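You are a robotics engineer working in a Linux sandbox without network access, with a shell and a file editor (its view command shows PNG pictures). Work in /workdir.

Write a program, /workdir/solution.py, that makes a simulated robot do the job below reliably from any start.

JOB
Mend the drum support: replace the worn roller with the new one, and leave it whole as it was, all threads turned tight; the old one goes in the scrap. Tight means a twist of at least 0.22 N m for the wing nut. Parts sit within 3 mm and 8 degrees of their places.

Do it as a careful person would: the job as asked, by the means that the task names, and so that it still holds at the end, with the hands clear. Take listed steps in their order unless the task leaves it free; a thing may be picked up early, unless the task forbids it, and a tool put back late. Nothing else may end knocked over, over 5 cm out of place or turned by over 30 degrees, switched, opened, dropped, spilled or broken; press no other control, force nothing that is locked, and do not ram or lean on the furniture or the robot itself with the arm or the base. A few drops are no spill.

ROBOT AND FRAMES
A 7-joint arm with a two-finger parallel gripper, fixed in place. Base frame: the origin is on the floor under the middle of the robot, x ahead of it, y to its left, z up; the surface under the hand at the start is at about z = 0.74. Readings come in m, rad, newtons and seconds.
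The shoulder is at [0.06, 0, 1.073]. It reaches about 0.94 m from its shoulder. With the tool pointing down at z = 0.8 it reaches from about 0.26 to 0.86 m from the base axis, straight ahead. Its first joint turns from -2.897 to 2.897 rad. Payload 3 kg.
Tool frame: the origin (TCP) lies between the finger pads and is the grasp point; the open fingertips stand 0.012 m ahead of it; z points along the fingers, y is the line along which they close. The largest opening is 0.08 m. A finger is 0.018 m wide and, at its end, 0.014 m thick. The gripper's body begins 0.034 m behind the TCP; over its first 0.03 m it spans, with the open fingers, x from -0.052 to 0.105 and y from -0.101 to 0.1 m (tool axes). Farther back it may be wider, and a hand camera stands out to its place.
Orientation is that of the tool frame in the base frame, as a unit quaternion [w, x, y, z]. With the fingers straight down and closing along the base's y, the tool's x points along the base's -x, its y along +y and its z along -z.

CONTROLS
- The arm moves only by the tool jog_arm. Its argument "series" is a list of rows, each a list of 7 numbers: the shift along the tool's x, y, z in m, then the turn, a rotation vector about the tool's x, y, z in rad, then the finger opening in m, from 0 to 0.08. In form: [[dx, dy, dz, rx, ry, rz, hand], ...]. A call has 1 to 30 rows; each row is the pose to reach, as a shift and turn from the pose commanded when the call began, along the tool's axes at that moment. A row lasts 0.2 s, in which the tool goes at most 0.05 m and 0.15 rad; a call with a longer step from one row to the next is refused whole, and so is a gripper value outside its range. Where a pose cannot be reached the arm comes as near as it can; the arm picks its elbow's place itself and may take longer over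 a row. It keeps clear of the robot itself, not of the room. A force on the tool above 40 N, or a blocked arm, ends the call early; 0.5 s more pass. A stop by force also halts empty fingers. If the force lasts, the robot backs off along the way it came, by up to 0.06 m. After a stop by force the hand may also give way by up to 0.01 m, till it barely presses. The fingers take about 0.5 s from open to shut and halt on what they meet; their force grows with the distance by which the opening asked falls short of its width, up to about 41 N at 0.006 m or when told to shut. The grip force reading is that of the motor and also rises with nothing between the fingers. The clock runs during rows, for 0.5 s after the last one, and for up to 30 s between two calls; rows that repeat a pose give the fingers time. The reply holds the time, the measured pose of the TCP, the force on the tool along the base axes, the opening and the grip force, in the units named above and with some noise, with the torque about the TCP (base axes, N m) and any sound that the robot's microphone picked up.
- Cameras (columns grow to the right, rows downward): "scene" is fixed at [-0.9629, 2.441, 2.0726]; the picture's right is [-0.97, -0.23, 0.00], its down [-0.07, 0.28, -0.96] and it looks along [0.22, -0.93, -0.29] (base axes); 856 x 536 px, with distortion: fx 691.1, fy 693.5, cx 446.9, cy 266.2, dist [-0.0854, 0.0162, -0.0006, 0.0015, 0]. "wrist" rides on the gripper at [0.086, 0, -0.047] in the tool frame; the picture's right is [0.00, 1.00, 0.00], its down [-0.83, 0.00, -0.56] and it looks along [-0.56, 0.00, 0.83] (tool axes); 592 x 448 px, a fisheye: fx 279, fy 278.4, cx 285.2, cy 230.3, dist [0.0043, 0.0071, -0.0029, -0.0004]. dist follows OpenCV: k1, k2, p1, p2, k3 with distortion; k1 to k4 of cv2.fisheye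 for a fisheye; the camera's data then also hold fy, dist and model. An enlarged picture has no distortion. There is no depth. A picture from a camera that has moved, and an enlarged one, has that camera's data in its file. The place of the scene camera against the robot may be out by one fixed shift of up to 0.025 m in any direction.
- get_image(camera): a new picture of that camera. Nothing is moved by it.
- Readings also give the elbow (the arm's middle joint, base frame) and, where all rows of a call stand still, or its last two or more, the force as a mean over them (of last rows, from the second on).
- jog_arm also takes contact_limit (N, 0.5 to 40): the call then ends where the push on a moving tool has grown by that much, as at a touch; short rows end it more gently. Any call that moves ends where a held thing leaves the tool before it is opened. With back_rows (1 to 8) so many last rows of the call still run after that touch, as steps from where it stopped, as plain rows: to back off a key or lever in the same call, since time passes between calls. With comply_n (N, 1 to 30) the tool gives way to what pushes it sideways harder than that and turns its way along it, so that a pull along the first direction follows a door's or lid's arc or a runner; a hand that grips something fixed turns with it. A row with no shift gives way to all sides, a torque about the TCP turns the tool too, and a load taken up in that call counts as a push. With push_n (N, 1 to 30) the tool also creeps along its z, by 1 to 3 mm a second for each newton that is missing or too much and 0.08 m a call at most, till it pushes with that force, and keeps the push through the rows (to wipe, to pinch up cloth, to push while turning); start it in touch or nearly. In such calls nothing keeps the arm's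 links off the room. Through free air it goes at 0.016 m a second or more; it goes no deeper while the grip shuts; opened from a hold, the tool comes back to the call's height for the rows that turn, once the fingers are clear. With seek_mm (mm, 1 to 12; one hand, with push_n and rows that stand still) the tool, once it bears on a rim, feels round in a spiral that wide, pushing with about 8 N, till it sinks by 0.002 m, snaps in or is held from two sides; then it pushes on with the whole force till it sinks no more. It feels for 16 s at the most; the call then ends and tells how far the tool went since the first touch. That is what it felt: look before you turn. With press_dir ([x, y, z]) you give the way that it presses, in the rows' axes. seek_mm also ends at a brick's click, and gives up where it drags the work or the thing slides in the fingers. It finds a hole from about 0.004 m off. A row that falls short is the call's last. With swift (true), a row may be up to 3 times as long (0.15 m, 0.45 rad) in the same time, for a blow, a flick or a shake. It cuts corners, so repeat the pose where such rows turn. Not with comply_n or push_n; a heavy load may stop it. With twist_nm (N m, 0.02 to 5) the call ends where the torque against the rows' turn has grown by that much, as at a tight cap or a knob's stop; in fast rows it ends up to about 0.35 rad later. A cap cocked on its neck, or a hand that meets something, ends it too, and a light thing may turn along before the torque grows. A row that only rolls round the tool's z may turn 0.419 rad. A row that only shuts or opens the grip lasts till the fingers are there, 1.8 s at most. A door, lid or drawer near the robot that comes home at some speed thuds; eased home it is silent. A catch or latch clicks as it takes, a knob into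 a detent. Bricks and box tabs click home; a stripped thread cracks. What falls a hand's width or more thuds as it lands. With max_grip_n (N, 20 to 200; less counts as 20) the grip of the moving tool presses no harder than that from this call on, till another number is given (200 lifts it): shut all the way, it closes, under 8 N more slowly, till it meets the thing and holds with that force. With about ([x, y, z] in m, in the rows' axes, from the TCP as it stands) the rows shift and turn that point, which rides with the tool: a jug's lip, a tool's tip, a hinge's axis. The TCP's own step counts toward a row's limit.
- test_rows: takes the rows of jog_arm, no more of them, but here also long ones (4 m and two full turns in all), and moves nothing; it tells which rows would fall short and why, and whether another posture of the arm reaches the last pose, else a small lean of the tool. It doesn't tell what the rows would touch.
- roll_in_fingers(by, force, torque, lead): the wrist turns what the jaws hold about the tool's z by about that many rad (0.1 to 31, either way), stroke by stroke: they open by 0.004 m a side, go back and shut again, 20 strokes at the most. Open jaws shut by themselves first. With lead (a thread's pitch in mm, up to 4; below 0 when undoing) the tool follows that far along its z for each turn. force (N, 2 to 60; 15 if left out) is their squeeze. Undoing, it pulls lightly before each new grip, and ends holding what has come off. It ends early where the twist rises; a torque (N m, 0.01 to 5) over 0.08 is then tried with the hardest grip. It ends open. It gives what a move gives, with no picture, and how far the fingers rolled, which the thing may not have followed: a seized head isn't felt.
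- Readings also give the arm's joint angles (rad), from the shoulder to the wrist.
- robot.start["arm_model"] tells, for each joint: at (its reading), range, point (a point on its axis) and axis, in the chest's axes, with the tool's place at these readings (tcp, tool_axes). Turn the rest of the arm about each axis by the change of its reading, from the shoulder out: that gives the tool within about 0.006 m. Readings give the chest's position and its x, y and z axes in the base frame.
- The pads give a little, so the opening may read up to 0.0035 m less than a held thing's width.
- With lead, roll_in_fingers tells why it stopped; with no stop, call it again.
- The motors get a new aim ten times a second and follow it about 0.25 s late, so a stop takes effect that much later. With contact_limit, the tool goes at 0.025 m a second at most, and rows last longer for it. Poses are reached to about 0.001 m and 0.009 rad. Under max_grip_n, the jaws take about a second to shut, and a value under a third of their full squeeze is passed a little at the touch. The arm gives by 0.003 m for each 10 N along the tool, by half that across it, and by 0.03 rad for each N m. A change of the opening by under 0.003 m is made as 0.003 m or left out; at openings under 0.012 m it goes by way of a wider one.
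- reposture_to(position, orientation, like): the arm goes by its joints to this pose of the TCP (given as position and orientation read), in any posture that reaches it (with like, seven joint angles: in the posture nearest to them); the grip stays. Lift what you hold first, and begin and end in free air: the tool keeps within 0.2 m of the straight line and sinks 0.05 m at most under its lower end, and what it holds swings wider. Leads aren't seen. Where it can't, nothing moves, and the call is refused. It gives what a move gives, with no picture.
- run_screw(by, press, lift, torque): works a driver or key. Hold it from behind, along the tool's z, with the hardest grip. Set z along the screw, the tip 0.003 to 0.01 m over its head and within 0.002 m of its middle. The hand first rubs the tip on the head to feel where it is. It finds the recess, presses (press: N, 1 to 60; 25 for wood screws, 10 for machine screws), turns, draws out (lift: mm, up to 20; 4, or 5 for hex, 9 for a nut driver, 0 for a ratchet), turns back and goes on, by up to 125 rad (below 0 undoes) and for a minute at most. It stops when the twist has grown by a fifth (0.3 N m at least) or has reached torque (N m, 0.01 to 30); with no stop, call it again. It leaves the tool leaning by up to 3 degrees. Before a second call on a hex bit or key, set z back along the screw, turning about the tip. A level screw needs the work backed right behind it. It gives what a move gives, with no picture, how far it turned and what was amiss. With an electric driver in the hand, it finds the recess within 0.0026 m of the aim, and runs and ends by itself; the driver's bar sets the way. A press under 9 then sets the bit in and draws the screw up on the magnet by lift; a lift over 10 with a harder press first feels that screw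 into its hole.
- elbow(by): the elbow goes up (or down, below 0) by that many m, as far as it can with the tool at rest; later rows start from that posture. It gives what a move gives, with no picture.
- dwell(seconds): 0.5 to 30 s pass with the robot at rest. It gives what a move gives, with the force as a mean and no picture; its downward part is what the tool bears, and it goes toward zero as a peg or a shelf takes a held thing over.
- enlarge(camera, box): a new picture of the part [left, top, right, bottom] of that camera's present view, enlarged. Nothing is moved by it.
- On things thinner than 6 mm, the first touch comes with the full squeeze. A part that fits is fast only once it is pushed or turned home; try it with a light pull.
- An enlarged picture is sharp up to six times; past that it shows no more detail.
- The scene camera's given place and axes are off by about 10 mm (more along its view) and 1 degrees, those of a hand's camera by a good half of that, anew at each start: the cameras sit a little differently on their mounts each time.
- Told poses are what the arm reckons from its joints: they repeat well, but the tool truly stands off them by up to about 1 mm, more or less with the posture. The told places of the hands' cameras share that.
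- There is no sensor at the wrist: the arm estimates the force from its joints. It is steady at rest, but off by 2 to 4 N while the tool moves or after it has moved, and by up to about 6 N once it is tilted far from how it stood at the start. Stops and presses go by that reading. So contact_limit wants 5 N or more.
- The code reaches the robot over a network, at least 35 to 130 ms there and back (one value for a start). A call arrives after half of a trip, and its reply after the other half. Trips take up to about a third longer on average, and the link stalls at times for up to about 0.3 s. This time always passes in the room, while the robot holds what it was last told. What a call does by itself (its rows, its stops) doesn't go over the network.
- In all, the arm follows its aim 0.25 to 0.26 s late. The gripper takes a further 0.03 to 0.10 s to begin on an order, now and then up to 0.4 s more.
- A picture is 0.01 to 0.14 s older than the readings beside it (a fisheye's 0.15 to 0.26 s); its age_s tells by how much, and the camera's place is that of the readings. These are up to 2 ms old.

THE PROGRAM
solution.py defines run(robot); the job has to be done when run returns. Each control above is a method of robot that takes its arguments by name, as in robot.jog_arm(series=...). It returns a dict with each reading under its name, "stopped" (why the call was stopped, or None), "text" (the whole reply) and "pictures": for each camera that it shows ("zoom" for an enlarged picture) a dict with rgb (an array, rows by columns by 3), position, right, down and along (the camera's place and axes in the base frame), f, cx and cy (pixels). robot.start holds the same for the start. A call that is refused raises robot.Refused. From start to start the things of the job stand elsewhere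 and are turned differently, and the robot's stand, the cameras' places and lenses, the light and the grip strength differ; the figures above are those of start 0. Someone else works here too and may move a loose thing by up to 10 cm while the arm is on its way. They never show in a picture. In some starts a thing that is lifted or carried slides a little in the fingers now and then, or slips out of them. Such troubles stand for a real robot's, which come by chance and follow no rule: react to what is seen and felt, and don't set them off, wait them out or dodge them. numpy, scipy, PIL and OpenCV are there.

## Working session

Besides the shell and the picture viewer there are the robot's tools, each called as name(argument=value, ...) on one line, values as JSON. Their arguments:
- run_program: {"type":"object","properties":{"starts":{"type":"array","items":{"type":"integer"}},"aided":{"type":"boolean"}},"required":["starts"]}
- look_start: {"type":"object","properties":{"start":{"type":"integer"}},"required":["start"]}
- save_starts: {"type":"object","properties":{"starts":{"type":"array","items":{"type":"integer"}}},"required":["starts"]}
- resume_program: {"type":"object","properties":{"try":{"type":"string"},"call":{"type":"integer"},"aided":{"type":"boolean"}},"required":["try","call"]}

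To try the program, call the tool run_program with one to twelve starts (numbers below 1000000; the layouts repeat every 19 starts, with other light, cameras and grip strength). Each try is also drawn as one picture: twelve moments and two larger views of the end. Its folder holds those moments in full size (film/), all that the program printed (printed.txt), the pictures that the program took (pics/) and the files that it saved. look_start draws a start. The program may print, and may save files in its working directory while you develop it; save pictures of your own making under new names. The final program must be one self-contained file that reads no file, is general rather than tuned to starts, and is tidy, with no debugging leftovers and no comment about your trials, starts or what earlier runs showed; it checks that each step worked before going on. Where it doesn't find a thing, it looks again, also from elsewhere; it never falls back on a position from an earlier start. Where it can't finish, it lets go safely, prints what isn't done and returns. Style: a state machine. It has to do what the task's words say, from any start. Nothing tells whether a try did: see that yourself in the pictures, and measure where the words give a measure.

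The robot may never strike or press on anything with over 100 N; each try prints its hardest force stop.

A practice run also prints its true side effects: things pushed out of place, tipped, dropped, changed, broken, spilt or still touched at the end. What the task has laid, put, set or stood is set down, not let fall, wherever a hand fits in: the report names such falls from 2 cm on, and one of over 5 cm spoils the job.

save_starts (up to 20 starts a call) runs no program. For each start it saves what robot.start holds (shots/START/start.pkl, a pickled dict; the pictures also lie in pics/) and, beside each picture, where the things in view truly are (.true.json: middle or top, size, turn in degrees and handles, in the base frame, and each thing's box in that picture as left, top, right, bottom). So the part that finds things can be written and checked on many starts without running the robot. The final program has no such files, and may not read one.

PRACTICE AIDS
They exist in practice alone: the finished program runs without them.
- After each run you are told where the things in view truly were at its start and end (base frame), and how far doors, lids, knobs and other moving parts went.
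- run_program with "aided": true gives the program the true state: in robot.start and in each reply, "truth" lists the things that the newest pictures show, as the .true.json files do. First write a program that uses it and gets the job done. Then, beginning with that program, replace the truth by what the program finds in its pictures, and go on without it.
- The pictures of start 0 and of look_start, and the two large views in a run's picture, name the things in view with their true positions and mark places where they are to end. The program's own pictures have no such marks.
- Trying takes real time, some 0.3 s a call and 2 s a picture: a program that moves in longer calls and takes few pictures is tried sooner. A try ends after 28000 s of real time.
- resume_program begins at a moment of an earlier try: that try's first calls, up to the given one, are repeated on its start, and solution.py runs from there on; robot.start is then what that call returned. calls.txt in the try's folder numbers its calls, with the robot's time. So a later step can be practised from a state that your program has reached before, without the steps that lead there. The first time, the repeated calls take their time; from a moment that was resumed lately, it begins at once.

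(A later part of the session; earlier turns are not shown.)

View /tmp/a.png

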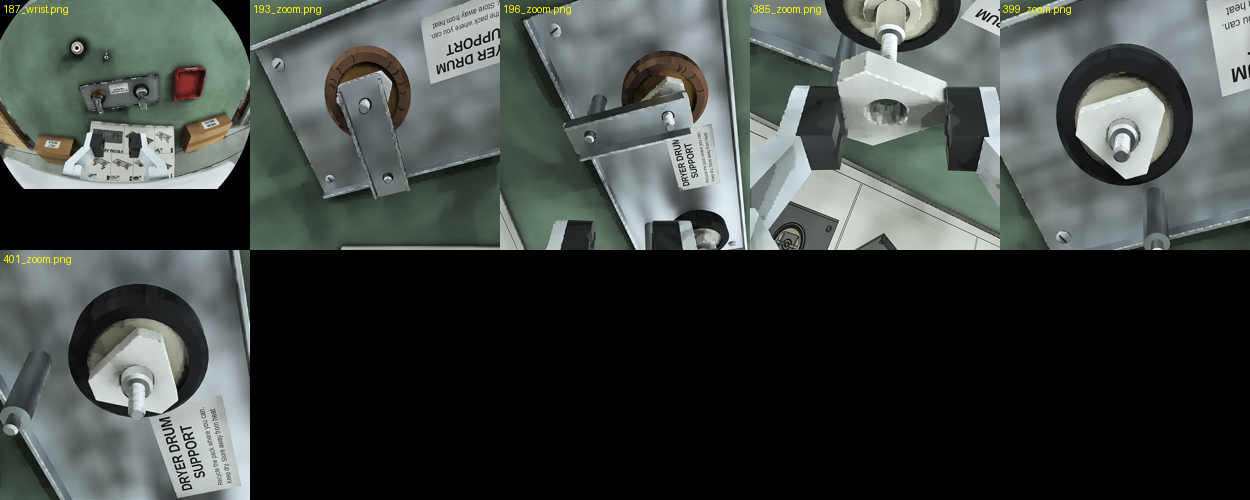

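run_program(starts=[134,135,136,137,138,139,140,141,142,143,144,145])

```text
start 134: the program ran to its end; ended at 981 s after 655 calls; force stops 0; side effects: none; picture: runs/042_start134/film.png
truly, at the start (base frame, m): roller middle [0.66, 0.03, 0.764], turned -90.0 degrees; shaft brace middle [0.685, 0.03, 0.795], turned -90.0 degrees; roller middle [0.651, -0.339, 0.752], turned -74.0 degrees; shaft brace middle [0.685, -0.13, 0.795], turned -90.0 degrees; triangle clip middle [0.663, 0.03, 0.78], turned -90.0 degrees; wing nut middle [0.66, 0.03, 0.805], turned -90.0 degrees; triangle clip middle [0.663, -0.13, 0.78], turned -90.0 degrees; wing nut middle [0.66, -0.13, 0.805], turned -90.0 degrees; worn roller middle [0.66, -0.13, 0.764], turned -90.0 degrees; scrap top [0.66, 0.23, 0.744], turned -90.0 degrees; scrap tray middle [0.66, 0.23, 0.754], turned -90.0 degrees
truly, at the end (base frame, m): roller middle [0.66, 0.03, 0.764], turned -90.0 degrees; shaft brace middle [0.685, 0.03, 0.795], turned -90.0 degrees; roller middle [0.66, -0.13, 0.764], turned -65.0 degrees; shaft brace middle [0.686, -0.13, 0.795], turned -90.0 degrees; triangle clip middle [0.663, 0.03, 0.78], turned -90.0 degrees; wing nut middle [0.66, 0.03, 0.805], turned -134.0 degrees; triangle clip middle [0.663, -0.13, 0.78], turned -90.0 degrees; wing nut middle [0.66, -0.13, 0.805], turned 106.0 degrees; worn roller middle [0.66, 0.229, 0.756], turned -77.0 degrees; scrap top [0.661, 0.23, 0.744], turned -90.0 degrees; scrap tray middle [0.661, 0.23, 0.754], turned -90.0 degrees; leaflet middle [0.961, -0.115, 0.873], turned -87.0 degrees
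worn roller: it has slipped out of the fingers
clip: it has slipped out of the fingers
brace: it has slipped out of the fingers
wing nut: it has slipped out of the fingers
wing nut: tight at 0.47 N m
wing nut: tight at 0.50 N m
The new roller is fitted, both wing nuts are tight and the worn roller is in the scrap tray.

start 135: the program ran to its end; ended at 841 s after 563 calls; force stops 0; side effects: none; picture: runs/042_start135/film.png
truly, at the start (base frame, m): roller middle [0.61, 0.13, 0.764], turned -90.0 degrees; shaft brace middle [0.635, 0.13, 0.795], turned -90.0 degrees; roller middle [0.713, -0.167, 0.752], turned -21.0 degrees; shaft brace middle [0.635, -0.03, 0.795], turned -90.0 degrees; triangle clip middle [0.613, 0.13, 0.78], turned -90.0 degrees; wing nut middle [0.61, 0.13, 0.805], turned -90.0 degrees; triangle clip middle [0.613, -0.03, 0.78], turned -90.0 degrees; wing nut middle [0.61, -0.03, 0.805], turned -90.0 degrees; worn roller middle [0.61, -0.03, 0.764], turned -90.0 degrees; scrap top [0.61, 0.33, 0.744], turned -90.0 degrees
truly, at the end (base frame, m): roller middle [0.61, 0.13, 0.764], turned -90.0 degrees; shaft brace middle [0.635, 0.13, 0.795], turned -90.0 degrees; roller middle [0.61, -0.03, 0.764], turned -14.0 degrees; shaft brace middle [0.635, -0.03, 0.795], turned -90.0 degrees; triangle clip middle [0.613, 0.13, 0.78], turned -90.0 degrees; wing nut middle [0.61, 0.13, 0.805], turned -138.0 degrees; triangle clip middle [0.613, -0.03, 0.78], turned -89.0 degrees; wing nut middle [0.61, -0.03, 0.805], turned 71.0 degrees; worn roller middle [0.611, 0.331, 0.756], turned -44.0 degrees; scrap top [0.611, 0.33, 0.744], turned -90.0 degrees; leaflet middle [0.842, 0.123, 0.873], turned -91.0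 degrees; scrap tray middle [0.611, 0.33, 0.754], turned -90.0 degrees
wing nut: tight at 0.55 N m
wing nut: tight at 0.43 N m
The new roller is fitted, both wing nuts are tight and the worn roller is in the scrap tray.

start 136: the program ran to its end; ended at 805 s after 534 calls; force stops 0; side effects: none; picture: runs/042_start136/film.png
truly, at the start (base frame, m): roller middle [0.41, 0.594, 0.764], turned -45.0 degrees; shaft brace middle [0.428, 0.612, 0.795], turned -45.0 degrees; roller middle [0.675, 0.437, 0.752], turned -168.0 degrees; shaft brace middle [0.541, 0.499, 0.795], turned -45.0 degrees; triangle clip middle [0.412, 0.596, 0.78], turned -45.0 degrees; wing nut middle [0.41, 0.594, 0.805], turned -45.0 degrees; triangle clip middle [0.525, 0.483, 0.78], turned -45.0 degrees; wing nut middle [0.523, 0.481, 0.805], turned -45.0 degrees; worn roller middle [0.523, 0.481, 0.764], turned -45.0 degrees; scrap top [0.269, 0.735, 0.744], turned -45.0 degrees; scrap tray middle [0.269, 0.735, 0.754], turned -45.0 degrees
truly, at the end (base frame, m): roller middle [0.41, 0.594, 0.764], turned -45.0 degrees; shaft brace middle [0.428, 0.612, 0.795], turned -45.0 degrees; roller middle [0.523, 0.48, 0.764], turned -155.0 degrees; shaft brace middle [0.541, 0.499, 0.795], turned -45.0 degrees; triangle clip middle [0.412, 0.596, 0.78], turned -45.0 degrees; wing nut middle [0.41, 0.594, 0.805], turned -92.0 degrees; triangle clip middle [0.525, 0.483, 0.78], turned -45.0 degrees; wing nut middle [0.523, 0.481, 0.805], turned 133.0 degrees; worn roller middle [0.269, 0.735, 0.756], turned 0.0 degrees; scrap top [0.269, 0.736, 0.744], turned -45.0 degrees; scrap tray middle [0.269, 0.736, 0.754], turned -45.0 degrees; leaflet middle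 [0.614, 0.779, 0.873], turned -54.0 degrees
wing nut: tight at 0.52 N m
wing nut: tight at 0.51 N m
The new roller is fitted, both wing nuts are tight and the worn roller is in the scrap tray.

start 137: the program ran to its end; ended at 792 s after 546 calls; force stops 0; side effects: none; picture: runs/042_start137/film.png
truly, at the start (base frame, m): roller middle [0.61, 0.03, 0.764], turned -90.0 degrees; shaft brace middle [0.635, 0.03, 0.795], turned -90.0 degrees; roller middle [0.73, -0.11, 0.752], turned -65.0 degrees; shaft brace middle [0.635, -0.13, 0.795], turned -90.0 degrees; triangle clip middle [0.613, 0.03, 0.78], turned -90.0 degrees; wing nut middle [0.61, 0.03, 0.805], turned -90.0 degrees; triangle clip middle [0.613, -0.13, 0.78], turned -90.0 degrees; wing nut middle [0.61, -0.13, 0.805], turned -90.0 degrees; worn roller middle [0.61, -0.13, 0.764], turned -90.0 degrees; scrap top [0.61, 0.23, 0.744], turned -90.0 degrees; scrap tray middle [0.61, 0.23, 0.754], turned -90.0 degrees
truly, at the end (base frame, m): roller middle [0.61, 0.03, 0.764], turned -90.0 degrees; shaft brace middle [0.635, 0.03, 0.795], turned -90.0 degrees; roller middle [0.61, -0.13, 0.764], turned -65.0 degrees; shaft brace middle [0.635, -0.131, 0.795], turned -90.0 degrees; triangle clip middle [0.613, 0.03, 0.78], turned -90.0 degrees; wing nut middle [0.61, 0.03, 0.805], turned -135.0 degrees; triangle clip middle [0.613, -0.13, 0.78], turned -90.0 degrees; wing nut middle [0.61, -0.13, 0.805], turned 95.0 degrees; worn roller middle [0.609, 0.228, 0.756], turned -33.0 degrees; scrap top [0.61, 0.23, 0.744], turned -90.0 degrees; scrap tray middle [0.61, 0.23, 0.754], turned -90.0 degrees; leaflet middle [0.94, -0.019, 0.873], turned -80.0 degrees
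wing nut: tight at 0.57 N m
wing nut: tight at 0.48 N m
The new roller is fitted, both wing nuts are tight and the worn roller is in the scrap tray.

start 138: the program ran to its end; ended at 830 s after 545 calls; force stops 0; side effects: none; picture: runs/042_start138/film.png
truly, at the start (base frame, m): roller middle [0.61, 0.03, 0.764], turned -90.0 degrees; shaft brace middle [0.635, 0.03, 0.795], turned -90.0 degrees; roller middle [0.539, -0.312, 0.752], turned -163.0 degrees; shaft brace middle [0.635, -0.13, 0.795], turned -90.0 degrees; triangle clip middle [0.613, 0.03, 0.78], turned -90.0 degrees; wing nut middle [0.61, 0.03, 0.805], turned -90.0 degrees; triangle clip middle [0.613, -0.13, 0.78], turned -90.0 degrees; wing nut middle [0.61, -0.13, 0.805], turned -90.0 degrees; worn roller middle [0.61, -0.13, 0.764], turned -90.0 degrees; scrap top [0.61, 0.23, 0.744], turned -90.0 degrees
truly, at the end (base frame, m): roller middle [0.61, 0.03, 0.764], turned -90.0 degrees; shaft brace middle [0.635, 0.03, 0.795], turned -90.0 degrees; roller middle [0.61, -0.13, 0.764], turned -145.0 degrees; shaft brace middle [0.635, -0.129, 0.795], turned -91.0 degrees; triangle clip middle [0.613, 0.03, 0.78], turned -90.0 degrees; wing nut middle [0.61, 0.03, 0.805], turned -138.0 degrees; triangle clip middle [0.613, -0.13, 0.78], turned -91.0 degrees; wing nut middle [0.61, -0.13, 0.805], turned 85.0 degrees; worn roller middle [0.611, 0.231, 0.756], turned -31.0 degrees; scrap top [0.61, 0.23, 0.744], turned -90.0 degrees; leaflet middle [0.822, 0.004, 0.873], turned -94.0 degrees; scrap tray middle [0.61, 0.23, 0.754], turned -90.0 degrees
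wing nut: tight at 0.56 N m
wing nut: tight at 0.58 N m
The new roller is fitted, both wing nuts are tight and the worn roller is in the scrap tray.

start 139: the program ran to its end; ended at 772 s after 542 calls; force stops 0; side effects: none; picture: runs/042_start139/film.png
truly, at the start (base frame, m): roller middle [0.66, 0.13, 0.764], turned -90.0 degrees; shaft brace middle [0.685, 0.13, 0.795], turned -90.0 degrees; roller middle [0.494, -0.161, 0.752], turned -90.0 degrees; shaft brace middle [0.685, -0.03, 0.795], turned -90.0 degrees; triangle clip middle [0.663, 0.13, 0.78], turned -90.0 degrees; wing nut middle [0.66, 0.13, 0.805], turned -90.0 degrees; triangle clip middle [0.663, -0.03, 0.78], turned -90.0 degrees; wing nut middle [0.66, -0.03, 0.805], turned -90.0 degrees; worn roller middle [0.66, -0.03, 0.764], turned -90.0 degrees; scrap top [0.66, 0.33, 0.744], turned -90.0 degrees; scrap tray middle [0.66, 0.33, 0.754], turned -90.0 degrees
truly, at the end (base frame, m): roller middle [0.66, 0.13, 0.764], turned -90.0 degrees; shaft brace middle [0.685, 0.13, 0.795], turned -90.0 degrees; roller middle [0.66, -0.03, 0.764], turned -66.0 degrees; shaft brace middle [0.686, -0.03, 0.795], turned -90.0 degrees; triangle clip middle [0.663, 0.13, 0.78], turned -90.0 degrees; wing nut middle [0.66, 0.13, 0.805], turned -141.0 degrees; triangle clip middle [0.663, -0.03, 0.78], turned -89.0 degrees; wing nut middle [0.66, -0.03, 0.805], turned 89.0 degrees; worn roller middle [0.66, 0.33, 0.756], turned -45.0 degrees; scrap top [0.66, 0.33, 0.744], turned -90.0 degrees; scrap tray middle [0.66, 0.33, 0.754], turned -90.0 degrees; leaflet middle [0.99, 0.076, 0.873], turned -85.0 degrees
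wing nut: tight at 0.59 N m
wing nut: tight at 0.57 N m
The new roller is fitted, both wing nuts are tight and the worn roller is in the scrap tray.

start 140: the program ran to its end; ended at 800 s after 566 calls; force stops 0; side effects: none; picture: runs/042_start140/film.png
truly, at the start (base frame, m): roller middle [0.66, 0.13, 0.764], turned -90.0 degrees; shaft brace middle [0.685, 0.13, 0.795], turned -90.0 degrees; roller middle [0.74, -0.193, 0.752], turned -155.0 degrees; shaft brace middle [0.685, -0.03, 0.795], turned -90.0 degrees; triangle clip middle [0.663, 0.13, 0.78], turned -90.0 degrees; wing nut middle [0.66, 0.13, 0.805], turned -90.0 degrees; triangle clip middle [0.663, -0.03, 0.78], turned -90.0 degrees; wing nut middle [0.66, -0.03, 0.805], turned -90.0 degrees; worn roller middle [0.66, -0.03, 0.764], turned -90.0 degrees; scrap top [0.66, 0.33, 0.744], turned -90.0 degrees; scrap tray middle [0.66, 0.33, 0.754], turned -90.0 degrees
truly, at the end (base frame, m): roller middle [0.66, 0.13, 0.764], turned -90.0 degrees; shaft brace middle [0.685, 0.13, 0.795], turned -90.0 degrees; roller middle [0.66, -0.03, 0.764], turned -141.0 degrees; shaft brace middle [0.685, -0.03, 0.795], turned -90.0 degrees; triangle clip middle [0.663, 0.13, 0.78], turned -90.0 degrees; wing nut middle [0.66, 0.13, 0.805], turned -142.0 degrees; triangle clip middle [0.663, -0.03, 0.78], turned -90.0 degrees; wing nut middle [0.66, -0.03, 0.805], turned 83.0 degrees; worn roller middle [0.66, 0.331, 0.756], turned -44.0 degrees; scrap top [0.66, 0.33, 0.744], turned -90.0 degrees; scrap tray middle [0.66, 0.33, 0.754], turned -90.0 degrees; leaflet middle [0.93, 0.007, 0.873], turned -86.0 degrees
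wing nut: tight at 0.56 N m
wing nut: tight at 0.64 N m
The new roller is fitted, both wing nuts are tight and the worn roller is in the scrap tray.

start 141: the program ran to its end; ended at 767 s after 531 calls; force stops 0; side effects: none; picture: runs/042_start141/film.png
truly, at the start (base frame, m): roller middle [0.516, 0.559, 0.764], turned -45.0 degrees; shaft brace middle [0.534, 0.576, 0.795], turned -45.0 degrees; roller middle [0.539, 0.311, 0.752], turned 24.0 degrees; shaft brace middle [0.647, 0.463, 0.795], turned -45.0 degrees; triangle clip middle [0.518, 0.561, 0.78], turned -45.0 degrees; wing nut middle [0.516, 0.559, 0.805], turned -45.0 degrees; triangle clip middle [0.631, 0.447, 0.78], turned -45.0 degrees; wing nut middle [0.629, 0.446, 0.805], turned -45.0 degrees; worn roller middle [0.629, 0.446, 0.764], turned -45.0 degrees; scrap top [0.375, 0.7, 0.744], turned -45.0 degrees
truly, at the end (base frame, m): roller middle [0.516, 0.559, 0.764], turned -45.0 degrees; shaft brace middle [0.534, 0.576, 0.795], turned -45.0 degrees; roller middle [0.629, 0.446, 0.764], turned 39.0 degrees; shaft brace middle [0.646, 0.463, 0.795], turned -45.0 degrees; triangle clip middle [0.518, 0.561, 0.78], turned -45.0 degrees; wing nut middle [0.516, 0.559, 0.805], turned -92.0 degrees; triangle clip middle [0.631, 0.447, 0.78], turned -45.0 degrees; wing nut middle [0.629, 0.446, 0.805], turned 133.0 degrees; worn roller middle [0.375, 0.7, 0.756], turned -45.0 degrees; scrap top [0.375, 0.701, 0.744], turned -45.0 degrees; scrap tray middle [0.375, 0.701, 0.754], turned -45.0 degrees; leaflet middle [0.774, 0.723, 0.873], turned -49.0 degrees
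wing nut: tight at 0.46 N m
wing nut: tight at 0.48 N m
The new roller is fitted, both wing nuts are tight and the worn roller is in the scrap tray.

start 142: the program ran to its end; ended at 790 s after 531 calls; force stops 0; side effects: none; picture: runs/042_start142/film.png
truly, at the start (base frame, m): roller middle [0.481, 0.523, 0.764], turned -45.0 degrees; shaft brace middle [0.498, 0.541, 0.795], turned -45.0 degrees; roller middle [0.651, 0.249, 0.752], turned 122.0 degrees; shaft brace middle [0.612, 0.428, 0.795], turned -45.0 degrees; triangle clip middle [0.483, 0.525, 0.78], turned -45.0 degrees; wing nut middle [0.481, 0.523, 0.805], turned -45.0 degrees; triangle clip middle [0.596, 0.412, 0.78], turned -45.0 degrees; wing nut middle [0.594, 0.41, 0.805], turned -45.0 degrees; worn roller middle [0.594, 0.41, 0.764], turned -45.0 degrees; scrap top [0.339, 0.665, 0.744], turned -45.0 degrees
truly, at the end (base frame, m): roller middle [0.481, 0.523, 0.764], turned -45.0 degrees; shaft brace middle [0.498, 0.541, 0.795], turned -45.0 degrees; roller middle [0.594, 0.41, 0.764], turned 137.0 degrees; shaft brace middle [0.612, 0.428, 0.795], turned -45.0 degrees; triangle clip middle [0.483, 0.525, 0.78], turned -45.0 degrees; wing nut middle [0.481, 0.523, 0.805], turned -88.0 degrees; triangle clip middle [0.596, 0.412, 0.78], turned -44.0 degrees; wing nut middle [0.594, 0.41, 0.805], turned 132.0 degrees; worn roller middle [0.338, 0.663, 0.756], turned -45.0 degrees; scrap top [0.34, 0.665, 0.744], turned -45.0 degrees; scrap tray middle [0.34, 0.665, 0.754], turned -45.0 degrees; leaflet middle [0.745, 0.646, 0.873], turned -45.0 degrees
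wing nut: tight at 0.44 N m
wing nut: tight at 0.50 N m
The new roller is fitted, both wing nuts are tight and the worn roller is in the scrap tray.

start 143: the program ran to its end; ended at 939 s after 611 calls; force stops 0; side effects: none; picture: runs/042_start143/film.png
truly, at the start (base frame, m): roller middle [0.66, -0.02, 0.764], turned -90.0 degrees; shaft brace middle [0.685, -0.02, 0.795], turned -90.0 degrees; roller middle [0.467, -0.205, 0.752], turned 132.0 degrees; shaft brace middle [0.685, -0.18, 0.795], turned -90.0 degrees; triangle clip middle [0.663, -0.02, 0.78], turned -90.0 degrees; wing nut middle [0.66, -0.02, 0.805], turned -90.0 degrees; triangle clip middle [0.662, -0.18, 0.78], turned -90.0 degrees; wing nut middle [0.66, -0.18, 0.805], turned -90.0 degrees; worn roller middle [0.66, -0.18, 0.764], turned -90.0 degrees; scrap top [0.66, 0.18, 0.744], turned -90.0 degrees; scrap tray middle [0.66, 0.18, 0.754], turned -90.0 degrees
truly, at the end (base frame, m): roller middle [0.66, -0.02, 0.764], turned -90.0 degrees; shaft brace middle [0.685, -0.02, 0.795], turned -90.0 degrees; roller middle [0.66, -0.18, 0.764], turned 135.0 degrees; shaft brace middle [0.685, -0.18, 0.795], turned -90.0 degrees; triangle clip middle [0.663, -0.02, 0.78], turned -90.0 degrees; wing nut middle [0.66, -0.02, 0.805], turned -140.0 degrees; triangle clip middle [0.662, -0.18, 0.78], turned -90.0 degrees; wing nut middle [0.66, -0.18, 0.805], turned 92.0 degrees; worn roller middle [0.66, 0.18, 0.756], turned -77.0 degrees; scrap top [0.661, 0.18, 0.744], turned -90.0 degrees; scrap tray middle [0.661, 0.18, 0.754], turned -90.0 degrees; leaflet middle [0.951, -0.083, 0.873], turned -106.0 degrees
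worn roller: it has slipped out of the fingers
clip: it is not where it was
wing nut: tight at 0.49 N m
wing nut: tight at 0.52 N m
The new roller is fitted, both wing nuts are tight and the worn roller is in the scrap tray.

start 144: the program ran to its end; ended at 817 s after 554 calls; force stops 0; side effects: none; picture: runs/042_start144/film.png
truly, at the start (base frame, m): roller middle [0.375, 0.629, 0.764], turned -45.0 degrees; shaft brace middle [0.392, 0.647, 0.795], turned -45.0 degrees; roller middle [0.591, 0.421, 0.752], turned 172.0 degrees; shaft brace middle [0.506, 0.534, 0.795], turned -45.0 degrees; triangle clip middle [0.377, 0.631, 0.78], turned -45.0 degrees; wing nut middle [0.375, 0.629, 0.805], turned -45.0 degrees; triangle clip middle [0.49, 0.518, 0.78], turned -45.0 degrees; wing nut middle [0.488, 0.516, 0.805], turned -45.0 degrees; worn roller middle [0.488, 0.516, 0.764], turned -45.0 degrees; scrap top [0.233, 0.771, 0.744], turned -45.0 degrees
truly, at the end (base frame, m): roller middle [0.375, 0.629, 0.764], turned -45.0 degrees; shaft brace middle [0.392, 0.647, 0.795], turned -45.0 degrees; roller middle [0.488, 0.516, 0.764], turned 173.0 degrees; shaft brace middle [0.506, 0.534, 0.795], turned -45.0 degrees; triangle clip middle [0.377, 0.631, 0.78], turned -45.0 degrees; wing nut middle [0.375, 0.629, 0.805], turned -95.0 degrees; triangle clip middle [0.49, 0.518, 0.78], turned -45.0 degrees; wing nut middle [0.488, 0.516, 0.805], turned 134.0 degrees; worn roller middle [0.233, 0.771, 0.756], turned -1.0 degrees; scrap top [0.233, 0.771, 0.744], turned -45.0 degrees; leaflet middle [0.575, 0.745, 0.873], turned -39.0 degrees; scrap tray middle [0.233, 0.771, 0.754], turned -45.0 degrees
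wing nut: tight at 0.49 N m
wing nut: tight at 0.54 N m
The new roller is fitted, both wing nuts are tight and the worn roller is in the scrap tray.

start 145: the program ran to its end; ended at 898 s after 593 calls; force stops 0; side effects: none; picture: runs/042_start145/film.png
truly, at the start (base frame, m): roller middle [0.445, 0.559, 0.764], turned -45.0 degrees; shaft brace middle [0.463, 0.576, 0.795], turned -45.0 degrees; roller middle [0.419, 0.441, 0.752], turned -109.0 degrees; shaft brace middle [0.576, 0.463, 0.795], turned -45.0 degrees; triangle clip middle [0.447, 0.56, 0.78], turned -45.0 degrees; wing nut middle [0.445, 0.559, 0.805], turned -45.0 degrees; triangle clip middle [0.56, 0.447, 0.78], turned -45.0 degrees; wing nut middle [0.559, 0.445, 0.805], turned -45.0 degrees; worn roller middle [0.559, 0.445, 0.764], turned -45.0 degrees; scrap top [0.304, 0.7, 0.744], turned -45.0 degrees
truly, at the end (base frame, m): roller middle [0.445, 0.559, 0.764], turned -45.0 degrees; shaft brace middle [0.463, 0.576, 0.795], turned -45.0 degrees; roller middle [0.559, 0.446, 0.764], turned -128.0 degrees; shaft brace middle [0.576, 0.464, 0.795], turned -46.0 degrees; triangle clip middle [0.447, 0.56, 0.78], turned -45.0 degrees; wing nut middle [0.445, 0.559, 0.805], turned -88.0 degrees; triangle clip middle [0.56, 0.447, 0.78], turned -45.0 degrees; wing nut middle [0.559, 0.445, 0.805], turned 118.0 degrees; worn roller middle [0.304, 0.699, 0.756], turned 1.0 degrees; scrap top [0.304, 0.701, 0.744], turned -45.0 degrees; scrap tray middle [0.304, 0.701, 0.754], turned -45.0 degrees; leaflet middle [0.694, 0.757, 0.873], turned -46.0 degrees
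new roller: it is not where it was
wing nut: tight at 0.86 N m
wing nut: tight at 0.44 N m
The new roller is fitted, both wing nuts are tight and the worn roller is in the scrap tray.
```

View /workdir/runs/042_start134/film.png

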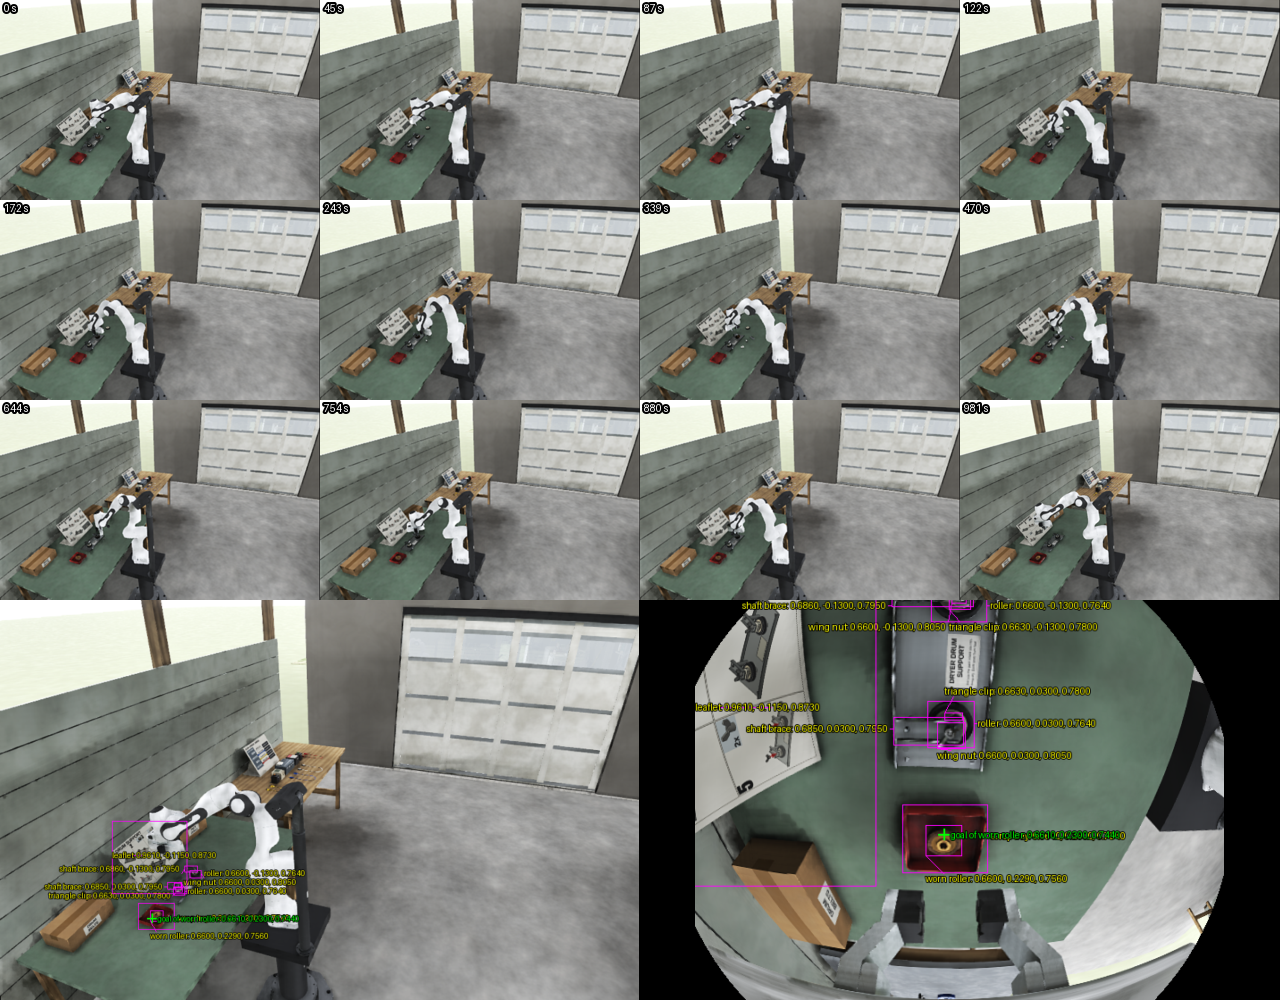

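```bash
cd /workdir && cmp solution.py dev/final3.py && echo same; for d in runs/04[12]_*; do n=$(grep -c slipped $d/printed.txt); [ $n -gt 0 ] && echo $d $n; done; cat runs/04[12]_*/printed.txt | grep -o "tight at [0-9.]*" | sort | sed -n '1p;$p'; grep -n "#" solution.py | cut -c1-110
```

```text
same
runs/041_start124 3
runs/041_start128 1
runs/041_start130 3
runs/041_start131 1
runs/042_start134 4
runs/042_start143 1
tight at 0.33
tight at 0.86
27:# ---------------------------------------------------------------- poses
101:# ---------------------------------------------------------------- shapes
203:# ---------------------------------------------------------------- the things of the job
361:# ---------------------------------------------------------------- pictures
575:# ---------------------------------------------------------------- arm and camera
584:STIFFNESS = 2100.0  # N/m, along the tool
866:# ---------------------------------------------------------------- what is where
1171:# ---------------------------------------------------------------- choosing how to hold and place
1178:STEEPEST_GRIP = 50  # degrees
1358:# ---------------------------------------------------------------- the state machine
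```

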